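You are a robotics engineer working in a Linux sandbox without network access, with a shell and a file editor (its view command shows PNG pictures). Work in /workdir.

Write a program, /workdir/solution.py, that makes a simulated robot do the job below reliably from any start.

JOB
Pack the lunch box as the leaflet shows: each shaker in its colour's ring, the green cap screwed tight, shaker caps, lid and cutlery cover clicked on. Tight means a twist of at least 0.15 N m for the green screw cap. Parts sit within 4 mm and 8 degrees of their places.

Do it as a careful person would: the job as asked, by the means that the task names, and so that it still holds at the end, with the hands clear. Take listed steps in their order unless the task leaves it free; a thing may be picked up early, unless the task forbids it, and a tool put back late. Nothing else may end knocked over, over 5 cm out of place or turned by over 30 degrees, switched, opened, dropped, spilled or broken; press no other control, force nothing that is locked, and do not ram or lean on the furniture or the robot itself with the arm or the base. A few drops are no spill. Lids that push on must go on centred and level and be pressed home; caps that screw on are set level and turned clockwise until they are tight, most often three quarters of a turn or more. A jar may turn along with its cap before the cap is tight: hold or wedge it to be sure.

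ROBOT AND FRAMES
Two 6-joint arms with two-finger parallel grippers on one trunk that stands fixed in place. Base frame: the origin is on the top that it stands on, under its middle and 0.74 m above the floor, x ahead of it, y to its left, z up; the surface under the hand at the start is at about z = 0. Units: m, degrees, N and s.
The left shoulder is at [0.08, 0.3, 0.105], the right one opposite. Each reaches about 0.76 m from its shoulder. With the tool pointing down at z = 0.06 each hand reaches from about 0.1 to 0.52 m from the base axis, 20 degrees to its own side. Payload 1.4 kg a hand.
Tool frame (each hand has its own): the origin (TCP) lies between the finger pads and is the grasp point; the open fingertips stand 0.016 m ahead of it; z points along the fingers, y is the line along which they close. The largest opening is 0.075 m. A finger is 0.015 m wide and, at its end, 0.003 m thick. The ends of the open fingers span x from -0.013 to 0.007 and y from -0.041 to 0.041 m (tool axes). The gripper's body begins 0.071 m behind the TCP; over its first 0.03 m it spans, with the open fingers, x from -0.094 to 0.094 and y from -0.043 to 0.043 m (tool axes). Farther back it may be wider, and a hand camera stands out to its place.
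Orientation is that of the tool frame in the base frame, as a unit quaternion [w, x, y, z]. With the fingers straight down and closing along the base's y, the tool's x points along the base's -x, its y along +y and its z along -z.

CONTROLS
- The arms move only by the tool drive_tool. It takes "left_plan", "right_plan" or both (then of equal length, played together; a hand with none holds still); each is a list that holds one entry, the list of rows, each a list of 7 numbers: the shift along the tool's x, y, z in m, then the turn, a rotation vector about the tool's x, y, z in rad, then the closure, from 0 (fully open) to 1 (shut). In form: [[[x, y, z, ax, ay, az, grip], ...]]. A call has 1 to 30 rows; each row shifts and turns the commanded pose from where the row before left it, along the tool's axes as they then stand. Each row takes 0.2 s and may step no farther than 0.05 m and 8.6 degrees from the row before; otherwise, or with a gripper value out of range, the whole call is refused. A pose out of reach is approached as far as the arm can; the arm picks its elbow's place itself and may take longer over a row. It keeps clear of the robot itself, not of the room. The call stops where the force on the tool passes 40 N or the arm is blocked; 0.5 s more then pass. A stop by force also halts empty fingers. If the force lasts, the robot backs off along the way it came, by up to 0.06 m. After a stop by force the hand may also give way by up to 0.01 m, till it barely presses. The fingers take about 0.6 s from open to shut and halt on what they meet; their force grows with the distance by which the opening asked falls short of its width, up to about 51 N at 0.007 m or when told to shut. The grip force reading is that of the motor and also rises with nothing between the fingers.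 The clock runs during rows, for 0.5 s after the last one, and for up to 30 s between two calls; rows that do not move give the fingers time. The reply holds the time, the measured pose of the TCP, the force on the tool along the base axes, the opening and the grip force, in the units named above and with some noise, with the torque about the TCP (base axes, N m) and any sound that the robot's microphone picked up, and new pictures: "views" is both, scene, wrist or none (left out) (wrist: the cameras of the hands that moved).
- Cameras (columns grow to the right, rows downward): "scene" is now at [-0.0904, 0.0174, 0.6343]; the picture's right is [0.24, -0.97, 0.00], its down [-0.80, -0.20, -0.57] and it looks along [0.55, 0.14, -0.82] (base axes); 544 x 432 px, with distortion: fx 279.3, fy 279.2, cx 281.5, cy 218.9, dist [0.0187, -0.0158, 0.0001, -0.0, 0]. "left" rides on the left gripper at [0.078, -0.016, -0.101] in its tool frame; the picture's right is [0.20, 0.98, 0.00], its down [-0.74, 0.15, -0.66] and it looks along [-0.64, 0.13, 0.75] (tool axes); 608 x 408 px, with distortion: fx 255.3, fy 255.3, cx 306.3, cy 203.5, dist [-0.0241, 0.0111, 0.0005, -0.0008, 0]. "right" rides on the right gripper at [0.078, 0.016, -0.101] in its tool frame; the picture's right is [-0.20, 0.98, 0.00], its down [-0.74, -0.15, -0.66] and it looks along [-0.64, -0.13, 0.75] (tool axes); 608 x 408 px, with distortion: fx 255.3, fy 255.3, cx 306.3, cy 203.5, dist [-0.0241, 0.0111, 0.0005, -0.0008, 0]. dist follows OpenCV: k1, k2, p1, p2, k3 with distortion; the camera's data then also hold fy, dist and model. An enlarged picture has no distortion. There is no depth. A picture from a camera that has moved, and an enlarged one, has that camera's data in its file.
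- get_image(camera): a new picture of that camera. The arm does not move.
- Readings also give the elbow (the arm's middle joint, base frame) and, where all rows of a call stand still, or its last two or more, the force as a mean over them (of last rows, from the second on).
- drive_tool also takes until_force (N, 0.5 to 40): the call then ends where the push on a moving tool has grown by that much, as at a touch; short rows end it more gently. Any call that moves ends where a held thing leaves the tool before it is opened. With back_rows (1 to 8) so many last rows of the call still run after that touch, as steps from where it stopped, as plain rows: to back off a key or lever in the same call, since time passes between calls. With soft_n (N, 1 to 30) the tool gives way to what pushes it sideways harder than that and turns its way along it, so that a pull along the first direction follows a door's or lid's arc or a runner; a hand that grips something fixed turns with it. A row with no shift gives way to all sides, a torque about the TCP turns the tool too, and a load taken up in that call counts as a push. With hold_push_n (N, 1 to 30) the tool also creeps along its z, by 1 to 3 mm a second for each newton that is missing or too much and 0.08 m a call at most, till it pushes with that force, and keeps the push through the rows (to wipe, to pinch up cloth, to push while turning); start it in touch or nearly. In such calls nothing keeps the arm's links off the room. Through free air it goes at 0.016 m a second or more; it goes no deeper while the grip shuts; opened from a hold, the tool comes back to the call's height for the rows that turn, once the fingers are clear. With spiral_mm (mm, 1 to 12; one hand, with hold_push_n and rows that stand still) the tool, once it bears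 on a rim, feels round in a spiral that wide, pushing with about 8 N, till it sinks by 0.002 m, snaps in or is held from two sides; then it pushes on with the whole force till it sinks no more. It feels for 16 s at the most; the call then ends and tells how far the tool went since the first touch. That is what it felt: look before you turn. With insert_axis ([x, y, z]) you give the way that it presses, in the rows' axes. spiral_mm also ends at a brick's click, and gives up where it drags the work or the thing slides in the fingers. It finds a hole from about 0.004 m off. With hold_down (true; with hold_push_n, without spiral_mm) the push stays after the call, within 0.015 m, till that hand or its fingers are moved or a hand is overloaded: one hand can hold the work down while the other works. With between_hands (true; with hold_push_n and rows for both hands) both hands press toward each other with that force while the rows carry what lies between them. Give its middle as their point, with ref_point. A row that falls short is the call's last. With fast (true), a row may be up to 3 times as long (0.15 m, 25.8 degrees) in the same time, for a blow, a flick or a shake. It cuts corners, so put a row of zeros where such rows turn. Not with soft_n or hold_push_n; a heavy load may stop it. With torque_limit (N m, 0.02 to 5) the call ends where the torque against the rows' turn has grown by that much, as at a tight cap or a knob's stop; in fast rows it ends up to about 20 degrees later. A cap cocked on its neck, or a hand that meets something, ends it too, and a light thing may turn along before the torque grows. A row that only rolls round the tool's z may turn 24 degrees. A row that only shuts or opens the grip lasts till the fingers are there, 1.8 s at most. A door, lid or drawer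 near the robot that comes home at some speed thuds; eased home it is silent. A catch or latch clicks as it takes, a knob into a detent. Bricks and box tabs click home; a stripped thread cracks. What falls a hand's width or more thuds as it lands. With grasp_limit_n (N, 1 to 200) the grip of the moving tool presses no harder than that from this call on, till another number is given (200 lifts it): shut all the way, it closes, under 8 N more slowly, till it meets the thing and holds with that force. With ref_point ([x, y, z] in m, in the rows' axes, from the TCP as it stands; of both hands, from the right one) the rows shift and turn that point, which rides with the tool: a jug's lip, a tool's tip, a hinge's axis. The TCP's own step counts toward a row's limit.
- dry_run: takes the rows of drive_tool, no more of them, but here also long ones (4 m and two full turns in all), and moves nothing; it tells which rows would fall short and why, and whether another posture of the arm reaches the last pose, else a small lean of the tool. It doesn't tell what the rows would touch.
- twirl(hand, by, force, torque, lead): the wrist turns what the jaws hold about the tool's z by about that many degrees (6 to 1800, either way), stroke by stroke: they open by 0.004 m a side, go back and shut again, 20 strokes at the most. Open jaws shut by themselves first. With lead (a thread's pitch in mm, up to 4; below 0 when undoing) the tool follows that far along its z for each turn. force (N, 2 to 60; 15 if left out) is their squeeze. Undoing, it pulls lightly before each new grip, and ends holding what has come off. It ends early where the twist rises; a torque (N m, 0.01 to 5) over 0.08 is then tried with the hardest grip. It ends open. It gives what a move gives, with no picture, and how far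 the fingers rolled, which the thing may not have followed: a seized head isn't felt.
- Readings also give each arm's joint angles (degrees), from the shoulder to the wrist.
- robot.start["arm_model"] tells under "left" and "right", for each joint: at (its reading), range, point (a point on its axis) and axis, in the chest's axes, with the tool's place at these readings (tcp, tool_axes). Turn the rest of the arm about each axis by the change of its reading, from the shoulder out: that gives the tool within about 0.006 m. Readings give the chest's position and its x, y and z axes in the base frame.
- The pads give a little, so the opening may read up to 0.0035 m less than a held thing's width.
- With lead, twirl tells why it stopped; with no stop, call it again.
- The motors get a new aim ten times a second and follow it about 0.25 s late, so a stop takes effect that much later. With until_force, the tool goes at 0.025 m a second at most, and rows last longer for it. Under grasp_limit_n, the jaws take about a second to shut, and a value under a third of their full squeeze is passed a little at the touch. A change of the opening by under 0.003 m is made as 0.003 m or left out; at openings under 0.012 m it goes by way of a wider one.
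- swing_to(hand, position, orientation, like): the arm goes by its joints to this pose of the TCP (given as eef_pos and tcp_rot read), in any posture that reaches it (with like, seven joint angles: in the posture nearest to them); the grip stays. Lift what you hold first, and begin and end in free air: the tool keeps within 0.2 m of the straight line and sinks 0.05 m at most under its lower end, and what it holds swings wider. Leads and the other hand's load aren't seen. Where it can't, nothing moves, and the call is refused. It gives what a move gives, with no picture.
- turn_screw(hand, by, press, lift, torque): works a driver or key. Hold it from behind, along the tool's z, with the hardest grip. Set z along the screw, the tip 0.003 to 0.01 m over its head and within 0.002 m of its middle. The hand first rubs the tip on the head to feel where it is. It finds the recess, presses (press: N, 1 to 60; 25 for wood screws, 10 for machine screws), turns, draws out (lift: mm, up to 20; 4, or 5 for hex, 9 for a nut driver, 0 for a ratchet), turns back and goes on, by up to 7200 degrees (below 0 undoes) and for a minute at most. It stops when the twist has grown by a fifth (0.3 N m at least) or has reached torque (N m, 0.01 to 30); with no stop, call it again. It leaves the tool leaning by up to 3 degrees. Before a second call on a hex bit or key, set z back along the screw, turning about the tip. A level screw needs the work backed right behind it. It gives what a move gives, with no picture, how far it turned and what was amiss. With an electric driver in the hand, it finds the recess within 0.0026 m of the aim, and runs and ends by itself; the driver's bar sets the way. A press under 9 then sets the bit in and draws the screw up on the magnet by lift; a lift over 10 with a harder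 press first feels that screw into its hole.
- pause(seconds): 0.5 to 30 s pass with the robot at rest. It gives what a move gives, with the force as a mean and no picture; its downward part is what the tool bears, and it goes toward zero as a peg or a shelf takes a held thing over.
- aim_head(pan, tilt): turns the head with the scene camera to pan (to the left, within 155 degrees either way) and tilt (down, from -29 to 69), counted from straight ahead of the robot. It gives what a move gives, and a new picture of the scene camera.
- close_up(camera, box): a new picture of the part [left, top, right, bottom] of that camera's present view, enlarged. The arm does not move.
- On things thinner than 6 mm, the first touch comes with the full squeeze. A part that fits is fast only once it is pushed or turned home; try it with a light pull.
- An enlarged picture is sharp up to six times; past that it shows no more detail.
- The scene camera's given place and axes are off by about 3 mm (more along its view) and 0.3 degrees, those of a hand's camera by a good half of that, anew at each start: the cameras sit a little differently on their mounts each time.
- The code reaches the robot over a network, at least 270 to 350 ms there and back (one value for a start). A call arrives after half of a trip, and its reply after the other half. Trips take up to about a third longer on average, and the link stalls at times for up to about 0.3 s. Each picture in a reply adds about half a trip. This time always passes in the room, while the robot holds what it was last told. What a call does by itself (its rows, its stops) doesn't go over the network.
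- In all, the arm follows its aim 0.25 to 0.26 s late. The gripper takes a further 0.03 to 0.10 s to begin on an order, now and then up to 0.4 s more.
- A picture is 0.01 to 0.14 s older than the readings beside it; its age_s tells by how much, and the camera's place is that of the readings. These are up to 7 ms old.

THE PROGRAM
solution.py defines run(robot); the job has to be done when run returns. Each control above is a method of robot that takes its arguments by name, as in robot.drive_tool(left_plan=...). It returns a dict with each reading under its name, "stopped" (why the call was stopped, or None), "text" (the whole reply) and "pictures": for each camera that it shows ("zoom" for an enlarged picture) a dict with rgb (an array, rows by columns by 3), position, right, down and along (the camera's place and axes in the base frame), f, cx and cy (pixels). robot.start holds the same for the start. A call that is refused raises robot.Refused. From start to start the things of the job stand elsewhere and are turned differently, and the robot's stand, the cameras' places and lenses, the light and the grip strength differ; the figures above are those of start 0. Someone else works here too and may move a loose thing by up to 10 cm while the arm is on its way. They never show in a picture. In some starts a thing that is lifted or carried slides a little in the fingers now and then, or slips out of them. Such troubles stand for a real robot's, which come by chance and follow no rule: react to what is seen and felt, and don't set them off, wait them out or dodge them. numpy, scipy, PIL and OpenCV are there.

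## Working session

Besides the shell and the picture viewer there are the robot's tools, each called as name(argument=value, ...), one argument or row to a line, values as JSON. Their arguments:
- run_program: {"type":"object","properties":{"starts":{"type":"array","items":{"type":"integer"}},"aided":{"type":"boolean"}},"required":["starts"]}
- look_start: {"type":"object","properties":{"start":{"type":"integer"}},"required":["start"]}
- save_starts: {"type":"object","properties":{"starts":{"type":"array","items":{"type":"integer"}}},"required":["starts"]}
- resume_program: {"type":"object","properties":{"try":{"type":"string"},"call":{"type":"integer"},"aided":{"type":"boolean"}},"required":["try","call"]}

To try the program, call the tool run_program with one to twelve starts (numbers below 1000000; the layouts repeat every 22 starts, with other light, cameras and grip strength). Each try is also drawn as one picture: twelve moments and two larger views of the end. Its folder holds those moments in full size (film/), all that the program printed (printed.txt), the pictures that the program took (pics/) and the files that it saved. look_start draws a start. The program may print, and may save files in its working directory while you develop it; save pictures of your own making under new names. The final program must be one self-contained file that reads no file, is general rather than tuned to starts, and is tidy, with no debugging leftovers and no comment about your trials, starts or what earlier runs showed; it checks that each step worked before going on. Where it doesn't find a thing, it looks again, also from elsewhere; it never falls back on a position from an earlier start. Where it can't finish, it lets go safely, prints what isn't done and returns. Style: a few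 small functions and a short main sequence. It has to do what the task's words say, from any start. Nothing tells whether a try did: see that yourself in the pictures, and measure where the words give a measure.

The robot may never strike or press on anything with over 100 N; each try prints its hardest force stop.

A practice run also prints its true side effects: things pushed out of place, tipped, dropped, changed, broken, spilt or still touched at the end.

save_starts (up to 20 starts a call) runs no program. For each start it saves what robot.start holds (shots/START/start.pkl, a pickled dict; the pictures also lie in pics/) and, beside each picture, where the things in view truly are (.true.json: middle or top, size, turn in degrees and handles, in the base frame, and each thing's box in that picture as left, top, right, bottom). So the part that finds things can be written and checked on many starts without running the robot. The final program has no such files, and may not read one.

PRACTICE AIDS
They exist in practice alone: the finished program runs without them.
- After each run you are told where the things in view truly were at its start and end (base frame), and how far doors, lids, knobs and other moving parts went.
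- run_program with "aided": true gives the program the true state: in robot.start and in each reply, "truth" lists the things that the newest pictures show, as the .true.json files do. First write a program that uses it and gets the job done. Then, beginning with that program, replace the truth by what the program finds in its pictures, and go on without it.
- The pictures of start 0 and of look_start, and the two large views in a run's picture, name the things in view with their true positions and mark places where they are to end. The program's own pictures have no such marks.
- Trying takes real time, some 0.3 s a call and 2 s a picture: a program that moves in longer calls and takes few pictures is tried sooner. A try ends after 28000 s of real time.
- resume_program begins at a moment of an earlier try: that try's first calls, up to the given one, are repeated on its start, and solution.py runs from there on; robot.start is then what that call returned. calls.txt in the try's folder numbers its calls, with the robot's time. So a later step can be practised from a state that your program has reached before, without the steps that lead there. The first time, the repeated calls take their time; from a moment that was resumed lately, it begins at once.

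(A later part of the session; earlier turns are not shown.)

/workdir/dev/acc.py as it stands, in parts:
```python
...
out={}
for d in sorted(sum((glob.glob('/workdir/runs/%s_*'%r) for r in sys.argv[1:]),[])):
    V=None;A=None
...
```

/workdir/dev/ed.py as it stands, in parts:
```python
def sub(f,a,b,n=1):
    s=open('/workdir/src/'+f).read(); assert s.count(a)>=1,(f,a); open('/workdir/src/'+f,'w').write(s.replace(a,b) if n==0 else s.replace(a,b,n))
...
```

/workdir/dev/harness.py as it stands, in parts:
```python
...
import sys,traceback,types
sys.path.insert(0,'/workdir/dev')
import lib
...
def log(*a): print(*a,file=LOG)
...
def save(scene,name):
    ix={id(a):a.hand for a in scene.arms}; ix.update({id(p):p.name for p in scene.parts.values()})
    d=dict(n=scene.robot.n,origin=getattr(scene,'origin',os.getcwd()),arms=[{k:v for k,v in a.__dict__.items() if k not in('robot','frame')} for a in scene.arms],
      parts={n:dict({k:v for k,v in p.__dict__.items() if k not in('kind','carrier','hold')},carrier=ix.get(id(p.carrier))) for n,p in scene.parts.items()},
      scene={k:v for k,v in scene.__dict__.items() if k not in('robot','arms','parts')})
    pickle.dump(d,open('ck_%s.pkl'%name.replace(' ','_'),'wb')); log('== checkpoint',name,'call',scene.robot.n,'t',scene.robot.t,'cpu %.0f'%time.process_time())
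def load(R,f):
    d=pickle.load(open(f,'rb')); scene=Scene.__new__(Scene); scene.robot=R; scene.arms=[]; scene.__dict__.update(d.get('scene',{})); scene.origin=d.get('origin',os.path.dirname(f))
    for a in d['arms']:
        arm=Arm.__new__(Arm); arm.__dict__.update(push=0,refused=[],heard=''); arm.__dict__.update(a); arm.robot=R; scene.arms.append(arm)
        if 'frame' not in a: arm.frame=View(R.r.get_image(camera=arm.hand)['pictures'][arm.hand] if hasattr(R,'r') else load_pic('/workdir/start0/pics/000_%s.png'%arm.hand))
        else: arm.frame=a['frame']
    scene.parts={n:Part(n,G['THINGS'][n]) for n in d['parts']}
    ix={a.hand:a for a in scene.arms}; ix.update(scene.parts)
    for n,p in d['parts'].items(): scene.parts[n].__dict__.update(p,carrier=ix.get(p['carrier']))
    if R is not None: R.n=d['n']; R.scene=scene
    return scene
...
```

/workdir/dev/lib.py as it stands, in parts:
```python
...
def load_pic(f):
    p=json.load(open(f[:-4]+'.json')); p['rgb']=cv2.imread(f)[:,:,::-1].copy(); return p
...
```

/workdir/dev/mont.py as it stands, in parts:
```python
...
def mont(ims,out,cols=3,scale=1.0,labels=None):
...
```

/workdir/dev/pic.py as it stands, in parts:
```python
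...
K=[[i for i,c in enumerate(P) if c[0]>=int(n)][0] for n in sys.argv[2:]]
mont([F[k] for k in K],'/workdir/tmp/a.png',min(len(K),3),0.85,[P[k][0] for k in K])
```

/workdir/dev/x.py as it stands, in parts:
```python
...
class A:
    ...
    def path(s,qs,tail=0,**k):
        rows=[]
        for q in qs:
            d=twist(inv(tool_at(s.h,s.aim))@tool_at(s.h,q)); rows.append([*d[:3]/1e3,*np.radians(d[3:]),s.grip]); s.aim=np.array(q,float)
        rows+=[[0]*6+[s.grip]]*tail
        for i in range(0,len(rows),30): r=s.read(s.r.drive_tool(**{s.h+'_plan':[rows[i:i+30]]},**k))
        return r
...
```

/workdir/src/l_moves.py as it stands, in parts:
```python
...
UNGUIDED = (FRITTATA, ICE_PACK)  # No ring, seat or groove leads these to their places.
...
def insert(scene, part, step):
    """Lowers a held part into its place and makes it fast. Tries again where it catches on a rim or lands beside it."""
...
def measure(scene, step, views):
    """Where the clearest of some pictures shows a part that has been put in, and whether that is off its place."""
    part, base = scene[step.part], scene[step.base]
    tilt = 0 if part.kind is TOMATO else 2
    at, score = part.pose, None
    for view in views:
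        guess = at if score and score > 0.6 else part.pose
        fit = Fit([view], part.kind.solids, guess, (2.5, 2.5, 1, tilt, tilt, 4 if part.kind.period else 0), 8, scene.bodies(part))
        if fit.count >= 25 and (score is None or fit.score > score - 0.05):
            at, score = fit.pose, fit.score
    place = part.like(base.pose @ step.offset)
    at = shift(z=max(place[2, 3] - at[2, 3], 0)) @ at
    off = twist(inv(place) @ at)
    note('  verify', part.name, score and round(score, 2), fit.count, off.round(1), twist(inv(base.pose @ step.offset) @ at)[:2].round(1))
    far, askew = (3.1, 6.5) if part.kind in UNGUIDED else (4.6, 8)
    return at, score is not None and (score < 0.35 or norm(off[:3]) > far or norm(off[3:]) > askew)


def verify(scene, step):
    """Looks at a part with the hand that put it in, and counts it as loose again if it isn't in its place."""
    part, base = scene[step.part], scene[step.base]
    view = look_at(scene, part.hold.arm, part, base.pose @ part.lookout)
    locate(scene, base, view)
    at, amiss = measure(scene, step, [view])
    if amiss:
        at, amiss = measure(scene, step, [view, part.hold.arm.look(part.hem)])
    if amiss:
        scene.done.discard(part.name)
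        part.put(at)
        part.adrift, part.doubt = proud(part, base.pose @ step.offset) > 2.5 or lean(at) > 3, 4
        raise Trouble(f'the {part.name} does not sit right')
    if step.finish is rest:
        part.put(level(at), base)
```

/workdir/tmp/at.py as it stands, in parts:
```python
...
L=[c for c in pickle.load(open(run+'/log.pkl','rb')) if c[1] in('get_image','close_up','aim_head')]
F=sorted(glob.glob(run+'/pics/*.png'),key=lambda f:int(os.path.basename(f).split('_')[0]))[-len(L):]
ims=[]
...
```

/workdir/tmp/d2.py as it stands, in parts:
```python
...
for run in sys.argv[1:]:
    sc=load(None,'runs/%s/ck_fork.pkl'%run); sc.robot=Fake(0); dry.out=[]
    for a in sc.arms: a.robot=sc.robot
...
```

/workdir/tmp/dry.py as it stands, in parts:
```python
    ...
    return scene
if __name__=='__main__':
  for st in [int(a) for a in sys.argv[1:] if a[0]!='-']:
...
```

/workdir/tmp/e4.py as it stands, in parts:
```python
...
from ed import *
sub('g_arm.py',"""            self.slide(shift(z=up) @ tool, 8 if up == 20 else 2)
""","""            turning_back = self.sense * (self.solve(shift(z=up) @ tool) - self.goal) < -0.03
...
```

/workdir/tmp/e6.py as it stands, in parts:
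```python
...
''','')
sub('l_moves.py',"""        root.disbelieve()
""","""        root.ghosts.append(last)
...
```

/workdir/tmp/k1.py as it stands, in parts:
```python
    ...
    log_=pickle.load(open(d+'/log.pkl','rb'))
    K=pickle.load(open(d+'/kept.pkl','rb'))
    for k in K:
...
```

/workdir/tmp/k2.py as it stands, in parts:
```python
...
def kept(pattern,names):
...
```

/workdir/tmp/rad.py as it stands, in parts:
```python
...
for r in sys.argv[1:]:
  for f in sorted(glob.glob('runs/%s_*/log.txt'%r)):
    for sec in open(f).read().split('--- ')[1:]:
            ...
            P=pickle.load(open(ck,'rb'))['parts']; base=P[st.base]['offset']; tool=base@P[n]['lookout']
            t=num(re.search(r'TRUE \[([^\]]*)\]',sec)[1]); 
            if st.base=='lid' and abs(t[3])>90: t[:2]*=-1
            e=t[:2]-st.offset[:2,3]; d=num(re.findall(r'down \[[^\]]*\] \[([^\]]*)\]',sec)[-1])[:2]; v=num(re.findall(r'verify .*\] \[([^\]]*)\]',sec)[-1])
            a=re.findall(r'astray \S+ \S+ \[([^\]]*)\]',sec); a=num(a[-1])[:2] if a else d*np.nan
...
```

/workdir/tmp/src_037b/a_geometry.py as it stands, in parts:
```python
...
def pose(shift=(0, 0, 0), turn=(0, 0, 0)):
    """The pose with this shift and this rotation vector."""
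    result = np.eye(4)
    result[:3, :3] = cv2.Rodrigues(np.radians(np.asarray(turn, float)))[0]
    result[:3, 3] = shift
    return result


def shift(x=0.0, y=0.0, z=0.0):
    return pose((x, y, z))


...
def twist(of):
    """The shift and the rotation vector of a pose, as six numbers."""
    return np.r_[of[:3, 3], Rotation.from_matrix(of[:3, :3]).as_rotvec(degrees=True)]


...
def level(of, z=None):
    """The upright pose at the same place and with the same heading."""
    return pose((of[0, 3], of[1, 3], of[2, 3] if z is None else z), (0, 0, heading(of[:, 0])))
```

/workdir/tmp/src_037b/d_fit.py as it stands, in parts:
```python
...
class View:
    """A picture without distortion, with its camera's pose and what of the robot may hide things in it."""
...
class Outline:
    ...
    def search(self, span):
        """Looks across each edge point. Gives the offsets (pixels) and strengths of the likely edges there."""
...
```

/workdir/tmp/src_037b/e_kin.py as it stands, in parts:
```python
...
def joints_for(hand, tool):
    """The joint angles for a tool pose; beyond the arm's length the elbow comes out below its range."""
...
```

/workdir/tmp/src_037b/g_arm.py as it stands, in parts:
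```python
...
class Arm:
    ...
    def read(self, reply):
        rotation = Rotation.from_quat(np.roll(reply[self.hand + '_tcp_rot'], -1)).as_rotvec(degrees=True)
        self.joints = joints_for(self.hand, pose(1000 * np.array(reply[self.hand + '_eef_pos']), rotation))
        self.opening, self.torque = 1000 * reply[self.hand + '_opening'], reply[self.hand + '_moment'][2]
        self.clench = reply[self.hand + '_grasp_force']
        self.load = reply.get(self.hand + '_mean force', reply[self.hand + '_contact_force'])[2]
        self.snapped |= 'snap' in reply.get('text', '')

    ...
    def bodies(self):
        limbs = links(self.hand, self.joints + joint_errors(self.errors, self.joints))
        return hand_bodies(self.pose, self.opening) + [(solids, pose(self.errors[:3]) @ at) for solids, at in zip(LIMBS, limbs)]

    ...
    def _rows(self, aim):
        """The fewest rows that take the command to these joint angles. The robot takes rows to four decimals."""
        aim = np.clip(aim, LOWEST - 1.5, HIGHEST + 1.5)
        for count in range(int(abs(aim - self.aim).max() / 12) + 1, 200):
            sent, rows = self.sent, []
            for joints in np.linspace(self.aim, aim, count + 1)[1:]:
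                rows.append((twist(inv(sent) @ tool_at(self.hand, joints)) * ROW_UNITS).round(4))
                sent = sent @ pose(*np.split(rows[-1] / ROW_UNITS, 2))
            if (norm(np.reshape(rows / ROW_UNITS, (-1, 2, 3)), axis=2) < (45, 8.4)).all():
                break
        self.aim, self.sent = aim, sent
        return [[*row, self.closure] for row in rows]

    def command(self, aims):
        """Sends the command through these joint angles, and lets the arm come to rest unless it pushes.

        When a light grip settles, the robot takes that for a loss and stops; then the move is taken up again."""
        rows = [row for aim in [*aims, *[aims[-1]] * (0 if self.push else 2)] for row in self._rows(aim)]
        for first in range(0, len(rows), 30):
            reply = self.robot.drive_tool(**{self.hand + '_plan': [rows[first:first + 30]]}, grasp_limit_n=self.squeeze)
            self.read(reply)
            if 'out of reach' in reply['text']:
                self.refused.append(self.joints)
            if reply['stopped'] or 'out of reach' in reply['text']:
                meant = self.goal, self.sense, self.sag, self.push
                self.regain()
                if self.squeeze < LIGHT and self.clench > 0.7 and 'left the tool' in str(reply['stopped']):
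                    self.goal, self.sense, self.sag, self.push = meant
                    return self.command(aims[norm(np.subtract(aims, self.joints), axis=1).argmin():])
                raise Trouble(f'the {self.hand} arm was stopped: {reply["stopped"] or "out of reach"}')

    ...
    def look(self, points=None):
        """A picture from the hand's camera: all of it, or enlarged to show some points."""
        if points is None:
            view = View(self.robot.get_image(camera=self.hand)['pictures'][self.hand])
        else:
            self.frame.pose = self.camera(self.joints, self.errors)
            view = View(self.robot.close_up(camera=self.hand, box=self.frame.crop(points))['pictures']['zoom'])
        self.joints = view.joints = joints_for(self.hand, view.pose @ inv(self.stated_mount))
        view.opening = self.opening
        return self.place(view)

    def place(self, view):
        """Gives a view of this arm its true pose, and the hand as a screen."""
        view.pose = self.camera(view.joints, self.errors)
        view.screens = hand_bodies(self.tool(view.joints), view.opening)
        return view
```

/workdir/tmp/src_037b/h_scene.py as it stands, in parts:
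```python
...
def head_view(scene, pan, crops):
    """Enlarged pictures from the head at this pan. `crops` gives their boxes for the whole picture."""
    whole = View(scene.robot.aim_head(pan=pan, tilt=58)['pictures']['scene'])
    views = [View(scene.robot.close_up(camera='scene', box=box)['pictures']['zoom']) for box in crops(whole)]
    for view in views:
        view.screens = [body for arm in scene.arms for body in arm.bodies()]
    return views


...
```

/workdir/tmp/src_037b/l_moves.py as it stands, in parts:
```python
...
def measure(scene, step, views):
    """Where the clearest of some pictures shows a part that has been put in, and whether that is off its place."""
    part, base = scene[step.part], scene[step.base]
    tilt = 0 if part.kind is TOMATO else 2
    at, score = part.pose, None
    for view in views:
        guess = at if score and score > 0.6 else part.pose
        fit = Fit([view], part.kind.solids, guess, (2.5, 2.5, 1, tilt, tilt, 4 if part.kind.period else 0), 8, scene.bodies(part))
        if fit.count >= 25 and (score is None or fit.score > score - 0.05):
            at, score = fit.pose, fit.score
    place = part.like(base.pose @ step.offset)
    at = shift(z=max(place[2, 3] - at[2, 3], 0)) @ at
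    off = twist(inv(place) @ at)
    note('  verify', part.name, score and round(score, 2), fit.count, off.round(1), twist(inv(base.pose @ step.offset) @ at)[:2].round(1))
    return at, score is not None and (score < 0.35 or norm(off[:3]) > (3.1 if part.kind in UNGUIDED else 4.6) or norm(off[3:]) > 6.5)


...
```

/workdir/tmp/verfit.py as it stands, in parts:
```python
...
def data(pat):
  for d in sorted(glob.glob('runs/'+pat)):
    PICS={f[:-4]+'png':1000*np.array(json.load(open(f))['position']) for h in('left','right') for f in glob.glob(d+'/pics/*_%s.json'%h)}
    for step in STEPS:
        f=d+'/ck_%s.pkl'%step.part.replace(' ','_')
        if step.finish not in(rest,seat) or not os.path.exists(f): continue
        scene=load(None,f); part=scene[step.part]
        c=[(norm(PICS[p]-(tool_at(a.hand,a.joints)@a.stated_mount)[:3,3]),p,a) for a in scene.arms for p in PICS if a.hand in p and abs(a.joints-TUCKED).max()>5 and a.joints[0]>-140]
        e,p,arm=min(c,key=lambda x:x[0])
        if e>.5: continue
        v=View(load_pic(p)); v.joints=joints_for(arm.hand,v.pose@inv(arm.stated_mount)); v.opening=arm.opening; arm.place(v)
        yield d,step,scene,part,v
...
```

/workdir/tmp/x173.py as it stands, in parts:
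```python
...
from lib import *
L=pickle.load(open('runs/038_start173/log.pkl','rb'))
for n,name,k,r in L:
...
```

```bash
cd /workdir; cat > tmp/cx.py <<'E'
import sys; sys.path.insert(0,'/workdir/dev')
import os; os.chdir('/workdir/tmp')
from harness import *
import re
num=lambda s:np.array(s.split(),float)
def cases(runs):
  for r in runs:
    for d in sorted(glob.glob('/workdir/runs/%s_*'%r)):
        txt=open(d+'/log.txt').read()
        if not os.path.exists(d+'/ck_fork.pkl'): continue
        L=pickle.load(open(d+'/log.pkl','rb')); P=[c for c in L if c[1] in('get_image','close_up','aim_head')]
        F=sorted(glob.glob(d+'/pics/*.png'),key=lambda f:int(os.path.basename(f).split('_')[0]))[-len(P):]
        K=pickle.load(open(d+'/kept.pkl','rb'))
        for n,prev in(('spoon','lid'),('fork','spoon')):
            secs=[s for s in txt.split('--- ')[1:] if s.startswith(n)]
            if len(secs)!=1 or 'caught' in secs[0] or 'TRUE [' not in secs[0] or 'stale' in secs[0]: continue
            s=secs[0]; t=num(re.search(r'TRUE \[([^\]]*)\]',s)[1]); dn=num(re.findall(r'down \[[^\]]*\] \[([^\]]*)\]',s)[-1])
            if abs(t[3])>90: continue
            k=[k for k in K if k['name']==n][-1]; i=[j for j,c in enumerate(P) if c[0]==k['n']][0]
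            sc=load(None,d+'/ck_%s.pkl'%prev); arm=[a for a in sc.arms if a.hand==k['hand']][0]
            for m,p in k['parts'].items():
                if m in('lid',n): sc[m].put(p)
            V=[]
            for f in F[i-1],F[i]:
                v=View(load_pic(f)); v.joints=joints_for(arm.hand,v.pose@inv(arm.stated_mount)); v.opening=9; V.append(arm.place(v))
            sc[n].put(k['pose'])
            yield d[-3:],n,sc,arm,k,V,t[0]-dn[0]
if __name__=='__main__':
  R=[]
  for st,n,sc,arm,k,(full,zoom),e in cases(sys.argv[1:]):
    lid,part=sc['lid'],sc[n]; tool=k['tool']; p0=lid.pose
    fit=lambda z,sp=10:Fit([full],LID.solids,p0,(2*lid.doubt,2*lid.doubt,z,.3,.3,3),sp,sc.bodies(lid),None,1500)
    base=fit(1.2); row=[e]
    for z in(0.3,3,8): row.append((inv(base.pose)@fit(z).pose)[0,3])
    row.append((inv(p0)@base.pose)[2,3])
    ax=base.pose[:3,0]
    for loose,views in(((2.5,.8,.3,1,2,1),[zoom]),((2.5,.8,6,1,2,1),[zoom]),((2.5,.8,2.5,1,2,1),[zoom,full])):
        f=Fit(views,part.kind.solids,k['guess'],loose,5,sc.bodies(part),tool,500); row.append((f.pose-k['pose'])[:3,3]@ax)
    row.append((inv(tool)@k['pose']@inv(k['guess'])@tool)[2,3]); row.append(full.pose[:3,2]@ax)
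    R.append(row); print(st,n[0],arm.hand[0],'%3d'%k['hold'][3],np.round(row,1))
  R=np.array(R); print('sd',R.std(0).round(2),'mean',R.mean(0).round(2)); print('corr',np.corrcoef(R.T)[0].round(2)); np.save('cx.npy',R)
E
python3 tmp/cx.py 035 037 038 2>&1 | tail -70
```

```text
138 s l -12 [-1.5  0.   0.  -0.   0.1 -0.  -0.  -0.  -0.1  0.5]
138 f l  12 [-2.7  0.7  0.  -0.1 -1.1 -0.   0.  -0.  -0.2 -0.8]
139 s l   0 [ 1.3 -0.1  0.   0.  -0.8  0.4 -0.  -0.1 -1.7  0.6]
139 f l   0 [ 1.3  0.  -0.  -0.   0.1  0.4 -0.  -0.1 -2.2  0.6]
140 s l   0 [ 1.9 -0.   0.1  0.  -0.3 -0.1  0.  -0.1  0.4  0.6]
140 f l   0 [ 1.5  0.  -0.  -0.   0.2  0.3 -0.  -0.  -1.4  0.6]
141 s l   0 [-0.4 -0.1  0.   0.  -1.2  0.  -0.  -0.1 -0.2  0.6]
141 f l   0 [ 2.  -0.4 -0.  -0.   0.6 -0.  -0.   0.  -1.  -0.6]
144 s l -12 [ 0.   0.   0.   0.1 -0.5 -0.1  0.  -0.  -1.3  0.5]
144 f l   0 [ 0.2 -0.   0.   0.  -0.9  0.3 -0.  -0.  -2.9  0.6]
146 s l  12 [-1.3  0.2 -0.  -0.  -0.7 -0.1  0.   0.1  0.5 -0.8]
146 f l  12 [ 0.3  0.1 -0.  -0.  -0.1  0.  -0.3 -0.   1.4 -0.8]
147 s l   0 [ 0.8  0.  -0.  -0.  -0.2  0.  -0.   0.1 -0.1 -0.6]
147 f l  12 [ 0.5  0.4 -0.1 -0.1 -0.4 -0.   0.   0.1 -0.7 -0.8]
148 s l  24 [-2.   0.6 -0.  -0.1 -0.6  0.1 -0.   0.   0.4 -0.9]
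148 f l  12 [-0.3  0.3 -0.1 -0.1 -0.3 -0.5 -0.1 -0.1 -2.6 -0.8]
154 s l  12 [-0.8  0.1 -0.2 -0.1 -0.2 -0.   0.   0.1  0.1 -0.8]
154 f l   0 [-0.6  0.8 -0.2 -0.2 -1.   0.  -0.   0.  -1.1 -0.6]
155 s l   0 [-0.6  0.  -0.  -0.1 -1.1  0.1 -0.   0.1 -0.6 -0.6]
155 f l   0 [-0.1  0.2 -0.  -0.  -0.2 -0.   0.   0.  -0.  -0.6]
156 s l   0 [-0.1  0.1 -0.1 -0.  -1.4  0.1 -0.   0.1 -0.4 -0.6]
156 f l   0 [-0.5  0.  -0.  -0.   0.4 -0.2 -0.1 -0.  -2.6  0.6]
157 s l   0 [ 0.4 -0.   0.   0.  -0.3  0.2 -0.  -0.2 -2.4  0.6]
158 s l  24 [ 3.3  0.7 -0.1 -0.2  1.8  1.  -0.1  0.  -1.4  0.9]
161 s l   0 [ 1.3 -0.1  0.   0.  -0.8  0.1 -0.  -0.  -0.6  0.6]
161 f l   0 [ 0.7  0.  -0.  -0.   0.8  0.3 -0.  -0.  -1.5  0.6]
162 s l   0 [ 1.1 -0.1  0.8  0.9 -0.3  0.3 -0.  -0.1 -1.2  0.6]
162 f l   0 [ 1.   0.  -0.  -0.   0.2 -0.1 -0.1 -0.  -2.2  0.6]
163 s l   0 [ 0.8 -0.3  0.1  0.1 -1.3  0.3 -0.  -0.1 -1.6  0.6]
163 f l   0 [ 0.3 -0.1  0.1 -0.   0.1  0.  -0.  -0.  -1.1 -0.6]
164 s l   0 [-1.8 -0.6  0.1  0.1 -1.3  0.3 -0.1 -0.1 -1.2  0.6]
164 f l   0 [-0.8  0.  -0.  -0.   0.3 -0.2 -0.   0.  -1.6  0.6]
165 s l   0 [-2.  -0.2  0.3  0.4 -1.4  0.2 -0.  -0.1 -0.9  0.6]
165 f l   0 [-0.6  0.  -0.  -0.   0.2  0.3 -0.  -0.  -1.5  0.6]
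166 s l   0 [ 0.3 -0.1  0.   0.  -0.7 -0.1 -0.   0.1  0.7  0.6]
166 f l   0 [ 2.4 -0.   0.   0.  -0.1 -0.3 -0.   0.  -2.6  0.6]
167 s l  24 [ 0.5  0.3 -0.  -0.  -1.4  0.  -0.  -0.   0.  -0.9]
167 f l  12 [ 1.1  0.  -0.  -0.  -0.3  0.   0.   0.  -1.3 -0.8]
168 s l  12 [ 0.1  0.1 -0.  -0.  -1.  -0.2  0.   0.1  0.9 -0.8]
168 f l  12 [ 0.7 -0.1  0.   0.   0.6  0.  -0.  -0.1 -0.4 -0.5]
169 s l   0 [ 1.2  0.1 -0.  -0.  -0.7  0.   0.   0.2  0.  -0.6]
169 f l  12 [ 0.1  0.  -0.  -0.  -0.1 -0.   0.  -0.  -1.2 -0.8]
170 s l  24 [-1.3 -0.   0.   0.   0.2 -0.1  0.   0.1 -0.4 -0.9]
170 f l  12 [ 1.1 -0.  -0.   0.   0.3  0.  -0.  -0.1 -0.2 -0.5]
171 s l  12 [ 1.9  0.1 -0.  -0.  -0.7 -0.3  0.   0.   1.8 -0.8]
171 f l   0 [ 1.3 -0.   0.   0.   0.1 -0.   0.  -0.1 -0.2 -0.6]
172 s l   0 [ 0.1  0.1 -0.  -0.  -1.2  0.1 -0.   0.1 -0.8 -0.6]
172 f l   0 [-0.8 -0.   0.   0.   0.  -0.  -0.1 -0.1 -0.5 -0.6]
180 s l  24 [ 1.6  2.1 -1.3 -1.4  3.2  0.4 -0.  -0.1 -1.3  0.8]
180 f r  24 [ 4.   0.1 -0.1 -0.  -3.5  0.7 -0.1 -0.   2.6 -0.9]
181 s l   0 [ 1.7  0.  -0.  -0.  -0.8  0.2 -0.   0.1 -0.8 -0.6]
181 f l   0 [ 2.4 -0.   0.   0.   0.1 -0.   0.  -0.  -0.5 -0.6]
182 s l  24 [-0.7  0.1 -0.  -0.  -0.7 -0.  -0.   0.1  1.8 -0.9]
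182 f l  12 [ 0.8 -0.1  0.   0.   0.8 -0.   0.   0.   0.2 -0.5]
183 s l   0 [-0.2 -0.1  0.   0.  -1.   0.2 -0.  -0.  -1.   0.6]
183 f l   0 [ 0.7  0.  -0.  -0.   0.2  0.2 -0.1 -0.  -2.8  0.6]
sd [1.3  0.35 0.22 0.23 0.91 0.23 0.05 0.07 1.17 0.68] mean [ 0.39  0.08 -0.01 -0.01 -0.33  0.08 -0.03 -0.   -0.71 -0.11]
corr [ 1.    0.05 -0.13 -0.11  0.16  0.34 -0.1  -0.05  0.01  0.11]
```

```bash
cd /workdir; cat > tmp/cx2.py <<'E'
from cx import *
R=[]
for st,n,sc,arm,k,(full,zoom),e in cases(sys.argv[1:]):
    lid,part=sc['lid'],sc[n]; tool=k['tool']; p0=lid.pose
    fit=lambda z,t,p=p0,sp=10,so=LID.solids:Fit([full],so,p,(2*lid.doubt,2*lid.doubt,z,t,t,3),sp,sc.bodies(lid),None,1500)
    base=fit(1.2,.3); row=[e]; ax=base.pose[:3,0]; sg=np.sign(full.pose[:3,2]@ax); up=shift(z=28)
    f=fit(3,2,base.pose,3); d=twist(inv(base.pose@up)@f.pose@up)
    row+=[d[0],d[2],d[4],(inv(f.pose)@k['pose'])[0,3]-(inv(base.pose)@k['pose'])[0,3],f.doubt[0],twist(inv(level(base.pose))@base.pose)[4],sg]
    R.append(row); print(st,n[0],arm.hand[0],'%3d'%k['hold'][3],np.round(row,1)) if abs(e)>1.6 or abs(d[0])>.7 else 0
R=np.array(R); print('sd',R.std(0).round(2),'mean',R.mean(0).round(2)); print('corr',np.corrcoef(R.T)[0].round(2))
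E
cd tmp; python3 cx2.py 035 037 038 2>&1 | tail -40
```

```text
138 f l  12 [-2.7  2.6 -0.6  0.7 -2.9  1.2 -1.1 -1. ]
140 s l   0 [ 1.9  0.  -0.1 -0.8  0.3  0.4 -0.3  1. ]
141 f l   0 [ 2.  -0.7  0.1 -0.4  0.9  1.3 -0.  -1. ]
148 s l  24 [-2.   0.3 -0.1  0.1 -0.4  1.6  0.1 -1. ]
158 s l  24 [ 3.3 -0.2  0.4 -0.3  0.3  0.5 -0.4  1. ]
164 s l   0 [-1.8  0.2 -0.1 -0.1 -0.1  0.4 -0.3  1. ]
165 s l   0 [-2.  -0.3 -0.3 -0.4  0.5  0.4 -0.   1. ]
166 f l   0 [ 2.4  0.  -0.2  0.1 -0.1  0.3  0.7  1. ]
171 s l  12 [ 1.9  0.   0.  -0.1  0.   0.4 -0.7 -1. ]
180 f r  24 [ 4.   0.  -0.5  0.2 -0.2  0.4 -0.2 -1. ]
181 s l   0 [ 1.7 -0.  -0.3 -0.1  0.1  0.3 -0.8 -1. ]
181 f l   0 [ 2.4 -0.  -0.1 -0.2  0.1  0.3 -0.9 -1. ]
sd [1.3  0.39 0.2  0.25 0.48 0.36 0.45 0.99] mean [ 0.39  0.02 -0.09 -0.05  0.01  0.51 -0.2  -0.11]
corr [ 1.   -0.33  0.24 -0.24  0.33 -0.25  0.02  0.07]
```

```bash
cd /workdir; cat > tmp/cx3.py <<'E'
from cx import *
R=[]
for r in sys.argv[1:]:
  for d in sorted(glob.glob('/workdir/runs/%s_*'%r)):
    txt=open(d+'/log.txt').read()
    if not os.path.exists(d+'/ck_fork.pkl'): continue
    L=pickle.load(open(d+'/log.pkl','rb')); P=[c for c in L if c[1] in('get_image','close_up','aim_head')]
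    F=sorted(glob.glob(d+'/pics/*.png'),key=lambda f:int(os.path.basename(f).split('_')[0]))[-len(P):]
    for n in('spoon','fork'):
        secs=[s for s in txt.split('--- ')[1:] if s.startswith(n)]
        if len(secs)!=1 or 'TRUE [' not in secs[0] or 'stale' in secs[0]: continue
        s=secs[0]; t=num(re.search(r'TRUE \[([^\]]*)\]',s)[1]); N=int(re.search(r'call (\d+)',s)[1])
        if abs(t[3])>90: continue
        i=[j for j,c in enumerate(P) if c[0]<=N and c[1]=='get_image'][-1]
        sc=load(None,d+'/ck_%s.pkl'%n); arm=[a for a in sc.arms if a.hand==P[i][2]['camera']][0]
        v=View(load_pic(F[i])); v.joints=joints_for(arm.hand,v.pose@inv(arm.stated_mount)); v.opening=15; arm.place(v)
        lid,part=sc['lid'],sc[n]; g=lid.pose@pose((t[0],t[1],25)); row=[t[0],(inv(lid.pose)@part.pose)[0,3]-t[0]]
        for lo in((2.5,2.5,1,2,2,4),(2.5,2.5,.05,.1,.1,2),(4,4,4,2,2,4)):
            f=Fit([v],part.kind.solids,g,lo,5,sc.bodies(part)); o=twist(inv(g)@f.pose); row+=[o[0],o[2],f.doubt[0]]
        row.append(v.pose[:3,2]@g[:3,0]); R.append(row)
        if abs(row[1])>1.3: print(d[-3:],n[0],arm.hand[0],np.round(row,1))
R=np.array(R); print('sd',R.std(0).round(2),'mean',R.mean(0).round(2)); print('mean*sign',(R*np.sign(R[:,-1:])).mean(0).round(2))
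E
cd tmp; python3 cx3.py 035 037 038 2>&1 | tail -40
```

```text
138 s l [-1.5  3.6  2.9 -0.9  0.4  3.3 -0.   0.4  3.5 -3.9  0.4  0.5]
140 s l [ 2.  -2.6 -2.6 -0.5  0.3 -2.8 -0.   0.3 -2.5 -1.6  0.4  0.6]
141 f l [ 2.  -1.8 -1.7  0.6  0.2 -1.8  0.   0.2 -1.7  1.4  0.2 -0.6]
148 s l [-2.   1.3 -1.4 -1.   0.8  0.3  0.   0.4 -2.6 -2.5  0.9 -0.9]
158 s l [ 3.2 -3.3 -2.5 -0.9  0.7 -3.  -0.   0.3 -1.6 -2.5  1.7  0.9]
168 f l [ 0.9 -1.8 -1.7 -0.8  0.7 -1.1 -0.   0.4 -2.8 -2.6  0.9 -0.8]
170 s l [-1.  -1.9 -2.1 -0.6  0.8 -1.7 -0.   0.5 -3.5 -2.9  1.  -0.9]
170 f l [ 1.  -1.9 -1.9  0.7  0.7 -2.4  0.   0.5 -1.2  1.9  1.  -0.8]
171 s l [ 1.5 -2.5 -2.1 -1.   0.6 -1.7 -0.   0.5 -3.5 -2.9  0.8 -0.8]
180 s l [ 2.2 -1.7 -1.6 -0.7  0.7 -1.9 -0.   0.4 -0.7 -1.6  1.1  0.9]
180 f r [ 3.8 -2.8 -0.9 -1.1  0.8  0.3 -0.   0.4 -4.  -3.7  1.3 -0.9]
182 f l [ 0.9 -2.  -1.9  0.   0.7 -2.2 -0.   0.4 -4.8 -4.6  1.  -0.8]
sd [1.3  1.13 0.97 0.72 0.19 1.07 0.   0.09 1.57 2.29 0.37 0.7 ] mean [ 0.39 -0.33 -0.32 -0.24  0.5  -0.33 -0.    0.35 -0.44 -0.88  0.68 -0.13]
mean*sign [ 0.02  0.26  0.31 -0.38 -0.12  0.24 -0.   -0.06  0.73 -0.99 -0.09  0.7 ]
```

```bash
cd /workdir; cat > tmp/cx4.py <<'E'
from cx import *
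R=[]
for st,n,sc,arm,k,(full,zoom),e in cases(sys.argv[1:]):
    lid,part=sc['lid'],sc[n]; tool=k['tool']; p0=lid.pose
    fit=lambda z,t,p=p0,sp=10,so=LID.solids,ot=[],v=full:Fit([v],so,p,(2*lid.doubt,2*lid.doubt,z,t,t,3),sp,sc.bodies(lid)+ot,None,1500)
    base=fit(1.2,.3); row=[e]; ax=base.pose[:3,0]; sg=np.sign(full.pose[:3,2]@ax); up=shift(z=28)
    for so,ot in((LID.solids[:1],[(LID.solids[1:],base.pose)]),(LID.solids[1:],[(LID.solids[:1],base.pose)])):
        f=fit(2,.5,base.pose,4,so,ot); d=twist(inv(base.pose@up)@f.pose@up); row+=[d[0],d[2],f.doubt[0]]
    row.append(sg)
    R.append(row); print(st,n[0],arm.hand[0],'%3d'%k['hold'][3],np.round(row,1)) if abs(e)>1.6 else 0
R=np.array(R); print('sd',R.std(0).round(2),'mean',R.mean(0).round(2)); print('corr',np.corrcoef(R.T)[0].round(2))
E
cd tmp; python3 cx4.py 035 037 038 2>&1 | tail -40; python3 - <<'E'
import cv2,numpy as np,glob
fs=[sorted(glob.glob('/workdir/runs/%s/fits/*_lid.jpg'%r)) for r in('035_start140','038_start181')]
import re
out=[]
for r,n in(('035_start140','spoon'),('038_start181','fork')):
    s=open('/workdir/runs/%s/log.txt'%r).read(); N=int(re.search(r'checkpoint %s call (\d+)'%n,s)[1])
    f=[x for x in sorted(glob.glob('/workdir/runs/%s/fits/*_lid.jpg'%r)) if int(x.split('/')[-1][:3])<N-3][-1]; out.append(cv2.imread(f))
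h=max(x.shape[0] for x in out)
cv2.imwrite('/workdir/tmp/a.png',np.hstack([cv2.copyMakeBorder(x,0,h-x.shape[0],0,4,0) for x in out]))
E
```

```text
138 f l  12 [-2.7  1.7 -0.3  1.1 -3.  -1.8  1.5 -1. ]
140 s l   0 [ 1.9 -0.6  0.3  1.1  1.  -1.6  0.4  1. ]
141 f l   0 [ 2.  -0.8  0.2  1.1 -0.6 -0.6  1.5 -1. ]
148 s l  24 [-2.  -0.7 -0.3  1.2  0.8  0.4  1.7 -1. ]
158 s l  24 [ 3.3 -1.6  0.6  1.8  0.1 -0.   0.5  1. ]
164 s l   0 [-1.8  0.2  0.   1.2  0.  -1.5  0.4  1. ]
165 s l   0 [-2.   0.7 -0.1  1.2 -0.2 -0.8  0.4  1. ]
166 f l   0 [ 2.4 -0.1 -0.1  0.2  0.6 -0.1  0.7  1. ]
171 s l  12 [ 1.9  0.7 -0.5  0.2  0.8  1.7  0.7 -1. ]
180 f r  24 [ 4.   0.2 -0.4  0.3 -0.8 -1.3  0.8 -1. ]
181 s l   0 [ 1.7  0.  -0.2  0.2 -0.5 -0.7  0.6 -1. ]
181 f l   0 [ 2.4  0.1 -0.   0.2 -0.6 -0.5  0.7 -1. ]
sd [1.3  0.58 0.26 0.5  0.87 1.12 0.4  0.99] mean [ 0.39 -0.04 -0.06  0.68 -0.15 -0.22  0.76 -0.11]
corr [ 1.   -0.29  0.23 -0.25  0.1  -0.04 -0.18  0.07]
```

View /workdir/tmp/a.png

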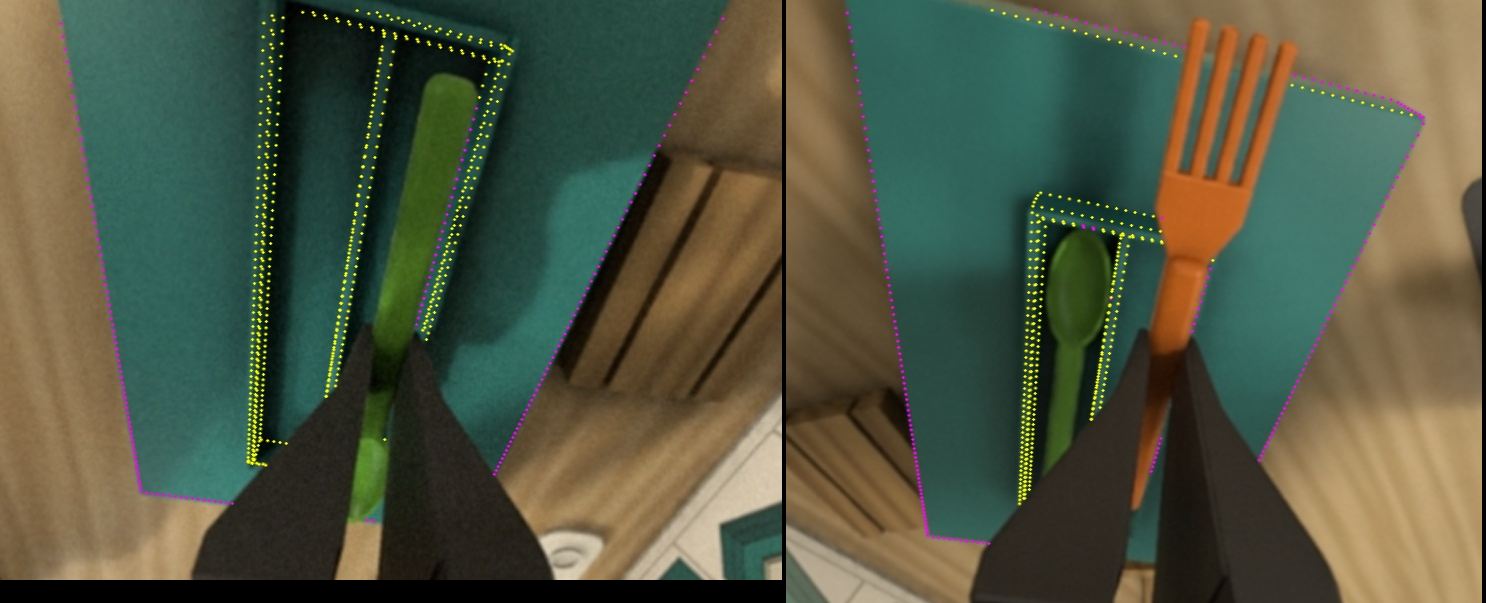

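```bash
cd /workdir; cp tmp/src_037b/l_moves.py src/l_moves.py; python3 - <<'E'
import sys; sys.path.insert(0,'dev')
from ed import *
sub('l_moves.py',"""    return at, score is not None and (score < 0.35 or norm(off[:3]) > (3.1 if part.kind in UNGUIDED else 4.6) or norm(off[3:]) > 6.5)
""","""    far, askew = (3.1, 6.5) if part.kind in UNGUIDED else (4.6, 8)
    return at, score is not None and (score < 0.35 or norm(off[:2]) > far or off[2] > 3.8 or norm(off[3:]) > askew)
""")
sub('l_moves.py',"""        part.put(level(at), base)""","""        part.put(level(at, (base.pose @ step.offset)[2, 3]), base)""")
sub('g_arm.py',"aim = np.clip(aim, LOWEST - 1.5, HIGHEST + 1.5)","aim = np.clip(aim, LOWEST - (0, 0, 1.5, 0, 0, 0), HIGHEST)")
sub('g_arm.py',"            if 'out of reach' in reply['text']:\n","            if 'out of reach' in reply['text'] and 'at its end' not in reply['text']:\n")
E
source dev/sh.sh; L 038_start168 "long divider" 90 | grep -v "settle" | awk '/--- short/{exit} 1'; L 038_start171 "white cap" 24
```

```text
--- long divider # 86
room [-24. -24. -0. 0. -0. -50.] [76. 0.] left 0
 locate box 0.84 785 [ 0.6 0.5 -0.2 0. 0. 0.5]
 locate box 0.84 807 [ 0.1 -0. 0.3 0. -0. -0.1]
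 grasp box [-0.7 -0.3 -0.6 -0.1 0. -0.1] opening 2.6 3 59.0
plan long divider 2.3 ('left', 12.0) None 2.0 0.2
 locate long divider 0.83 327 [ 0.6 0.7 -0.2 0.1 -0. -0.5]
 grasp long divider [-1. 0.3 -0. -0.1 -0. -0.2] opening 2.2 3 58.7
 along long divider 0.87 225 1.78 0.02 [ 1.7 -0.1 -0.6 -0.3 0.1 0. ]
 locate box 0.9 710 [ 1.7 -0.3 0.3 0. -0.2 0.2]
 along long divider 0.98 250 0.89 0.49 [ 0.9 -0.7 -0.1 0.1 0. -0.6]
 caught [-1.8 0.5 26.8 0.7 -0.1 0.1]
 regrip [200. 40. 0. 0. -0. -60.]
 along long divider 0.36 225 0.64 0.76 [ 0.6 1.6 -0.7 0.3 0.1 0.4]
 locate box 0.9 704 [-0.2 0.1 -0.1 0. -0.1 -0. ]
 along long divider 0.37 263 -3.58 0.07 [-3.6 -0.1 -0. -0.1 0. -0.1]
 regrip [200. 40. 0. 0. -0. -60.]
 along long divider 0.36 227 1.6 0.86 [ 1.6 1.6 -0.3 0.2 0.1 0.4]
 locate box 0.89 709 [-0.1 -0.2 0.1 0. -0.1 -0. ]
 along long divider 0.35 267 -4.34 -0.22 [-4.3 0.1 -0. -0.1 -0. 0.2]
 regrip [200. 40. 0. 0. -0. -60.]
 along long divider 0.36 233 0.43 0.84 [ 0.4 1.6 -0.5 0.1 0.1 0.3]
 locate box 0.91 708 [ 0.2 0.3 0.1 0. -0. 0. ]
 along long divider 0.37 267 -2.15 0.15 [-2.2 -0.1 -0.1 -0.1 0. -0.1]
 regrip [200. 40. 0. 0. -0. -60.]
 along long divider 0.37 231 1.34 0.71 [ 1.2 1.3 -0.7 0.2 0.2 0.3]
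 locate box 0.91 856 [ 1.6 0.1 -0.5 -0.1 -0.2 0. ]
 along long divider 0.48 295 -6.52 -1.47 [-6.5 -2.1 -0.1 0.4 0. -0.5]
 regrip [200. 40. 0. 0. -0. -60.]
 along long divider 0.19 227 0.68 0.12 [ 0.6 1.6 -0.2 0.3 0.1 0.7]

Trouble: the long divider cannot be lined up with the box
--- long divider # 196
 locate box 0.9 720 [-1.5 -0.3 0.6 0. 0.1 0. ]
 along long divider 0.21 261 -2.63 -0.3 [-2.6 0.3 -0. 0.1 0. 0.3]
 regrip [200. 40. 0. 0. -0. -60.]
 along long divider 0.2 228 0.23 0.24 [ 0.2 1.6 -0.3 0.3 0.1 0.6]
 locate box 0.92 699 [-0. 0.2 -0.1 0. 0. -0. ]
 along long divider 0.21 266 -3.4 -0.19 [-3.4 0. -0. 0. 0. 0.1]
 regrip [200. 40. 0. 0. -0. -60.]
 along long divider 0.18 243 0.74 0.7 [ 0.7 2. -0.4 0.3 0.1 0.6]
 locate box 0.9 699 [-0.2 0.1 -0. 0. 0. -0. ]
 along long divider 0.19 259 -4.06 0.27 [-4.1 -0.3 -0. -0. 0. -0.3]
 regrip [200. 40. 0. 0. -0. -60.]
 along long divider 0.18 243 0.83 0.44 [ 0.8 1.8 -0.1 0.3 0.1 0.6]
 locate box 0.92 710 [0. 0.1 0.3 0. 0. 0. ]
 along long divider 0.19 260 -4.93 0.34 [-4.9 -0.4 -0.1 0. 0. -0.4]
 regrip [200. 40. 0. 0. -0. -60.]
 along long divider 0.19 234 -0.35 0.2 [-0.4 1.7 -0.4 0.3 0.1 0.7]

Trouble: the long divider cannot be lined up with the box
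--- long divider # 246
 locate box 0.89 714 [ 0.1 -0.2 -0.2 0. 0. -0. ]
 along long divider 0.22 234 -0.6 -0.82 [-0.6 0.5 -0.1 0.1 0. 0.6]
 regrip [200. 40. 0. 0. -0. -60.]
 along long divider 0.2 227 0.97 0.73 [ 0.9 1.9 -0.4 0.3 0.1 0.5]
 locate box 0.9 707 [-0. 0.1 -0.2 0. -0. 0. ]
 along long divider 0.21 264 -2.54 0.14 [-2.5 -0.2 -0. -0. 0. -0.2]
 regrip [200. 40. 0. 0. -0. -60.]
 along long divider 0.15 244 0.39 0.46 [ 0.4 1.6 -0.2 0.3 0.1 0.5]
#272 STOP stopped in row 9 (left hand): the held thing left the tool; the commanded pose is now the measured one

Trouble: the left arm was stopped: stopped in row 9 (left hand): the held thing left the tool; the commanded pose is now the measured one
--- long divider # 273
plan long divider 0.2 ('left', 0.0) None 0.0 0.2
 locate long divider 0.96 364 [ 4.6 2.4 0.1 -0.4 -1. -0.3]
 grasp long divider [ 0.1 0.3 -0.7 -0.1 0. -0.3] opening 2.2 3 53.2
 along long divider 0.97 251 0.55 0.99 [ 0.6 1.2 -0.4 -0. -0. 0.1]
 locate box 0.89 726 [ 0.4 -0.3 0. 0. -0. 0. ]
 along long divider 1.0 249 -0.04 0.04 [-0. -0. -0. -0.1 0. -0. ]
 down [-1.9 0.8 -1.5 0.2 0.7 0.2] [ 1.9 -0.8 -1.5]
 side view 0.77 [ 60. -61. 15. -0. 0. 80.]
 locate box 0.98 777 [ 4.7 1.3 0. -0.1 0. -0.1]
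 verify long divider 0.97 236 [-0.5 0.1 -0. 0.1 -0. 0.1] [ 0.5 -0.1]
 TRUE [0. 0. 4. 0.] tilt 0 top 40
--- white cap # 625
plan white cap 19.9 ('right', 45.0) [240. 20. 0.] 11.6 0.3
 wide white cap 0.19 0.65 [ 4.8 6. -6. 0. -0. 0. ]
 locate white cap 0.65 90 [ 4.8 6. -6. 0. -0. 0. ]
 locate white cap 0.93 387 [ 4.3 -5.7 0.3 0. -0. -0. ]
#642 right hand out of reach, approached as far as the arm can: row 3 (row 3: joint 3 at its end (1 is at the shoulder); short by 0.021 m and 3.0 degrees)

Trouble: the right arm was stopped: out of reach
--- white cap # 643
plan white cap 90.0 ('left', 45.0) [240. 20. 0.] 81.7 0.3
 wide white cap 0.17 0.83 [ 5.3 2.3 8.7 -0. -0. -0. ]
 locate white cap 0.83 93 [ 5.3 2.3 8.7 -0. -0. -0. ]
 locate white cap 0.97 385 [ 1. 0.2 1.8 -0. -0. -0. ]
 settle 0 3.8 [1.8 0.7 1.2]
 grasp white cap [ 1.1 0.9 0.8 -0.2 -0. -0.1] opening 22.3 23.8 52.7
 in hand white cap 0.81 248 [ 0.6 0.3 0.4 0. -0. -0. ]
 settle 0 2.9 [-1.8 -0.3 0.6]
plan white cap 0.3 ('left', 0.0) None 0.0 0.3
 locate white cap 0.93 79 [ 2.4 -0.3 0.3 -0. -0. -0. ]
 locate white cap 1.0 385 [-1.1 -0. 2. -0. -0. 0. ]
 settle 0 1.1 [-0.1 -0.1 -0.1]
 grasp white cap [ 0. -0.5 -0.3 0. 0. 0. ] opening 22.6 23.8 53.1
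 in hand white cap 0.89 231 [-0.4 0.4 -0.5 0. -0. -0. ]
 locate box 0.75 636 [-0.2 0.5 0.1 -0. -0.1 -0.1]
```

```bash
cd /workdir; ls runs/038_start168/fits | grep long | awk -F_ '{print $1}' | uniq | tr '\n' ' '; python3 - <<'E'
import cv2,numpy as np,glob,sys
sys.path.insert(0,'dev')
from mont import mont
fs=sorted(glob.glob('runs/038_start168/fits/*long*'))
by={}
for f in fs: by[int(f.split('/')[-1][:3])]=f
ks=sorted(by); sel=[ks[i] for i in(2,3,4,10,11,len(ks)-6)]
mont([by[k] for k in sel],'tmp/a.png',3,0.45,sel)
E
```

```text
109 119 123 142 146 154 158 168 172 181 185 195 201 209 213 221 225 233 237 245 251 259 263 271 323 333 337 
```

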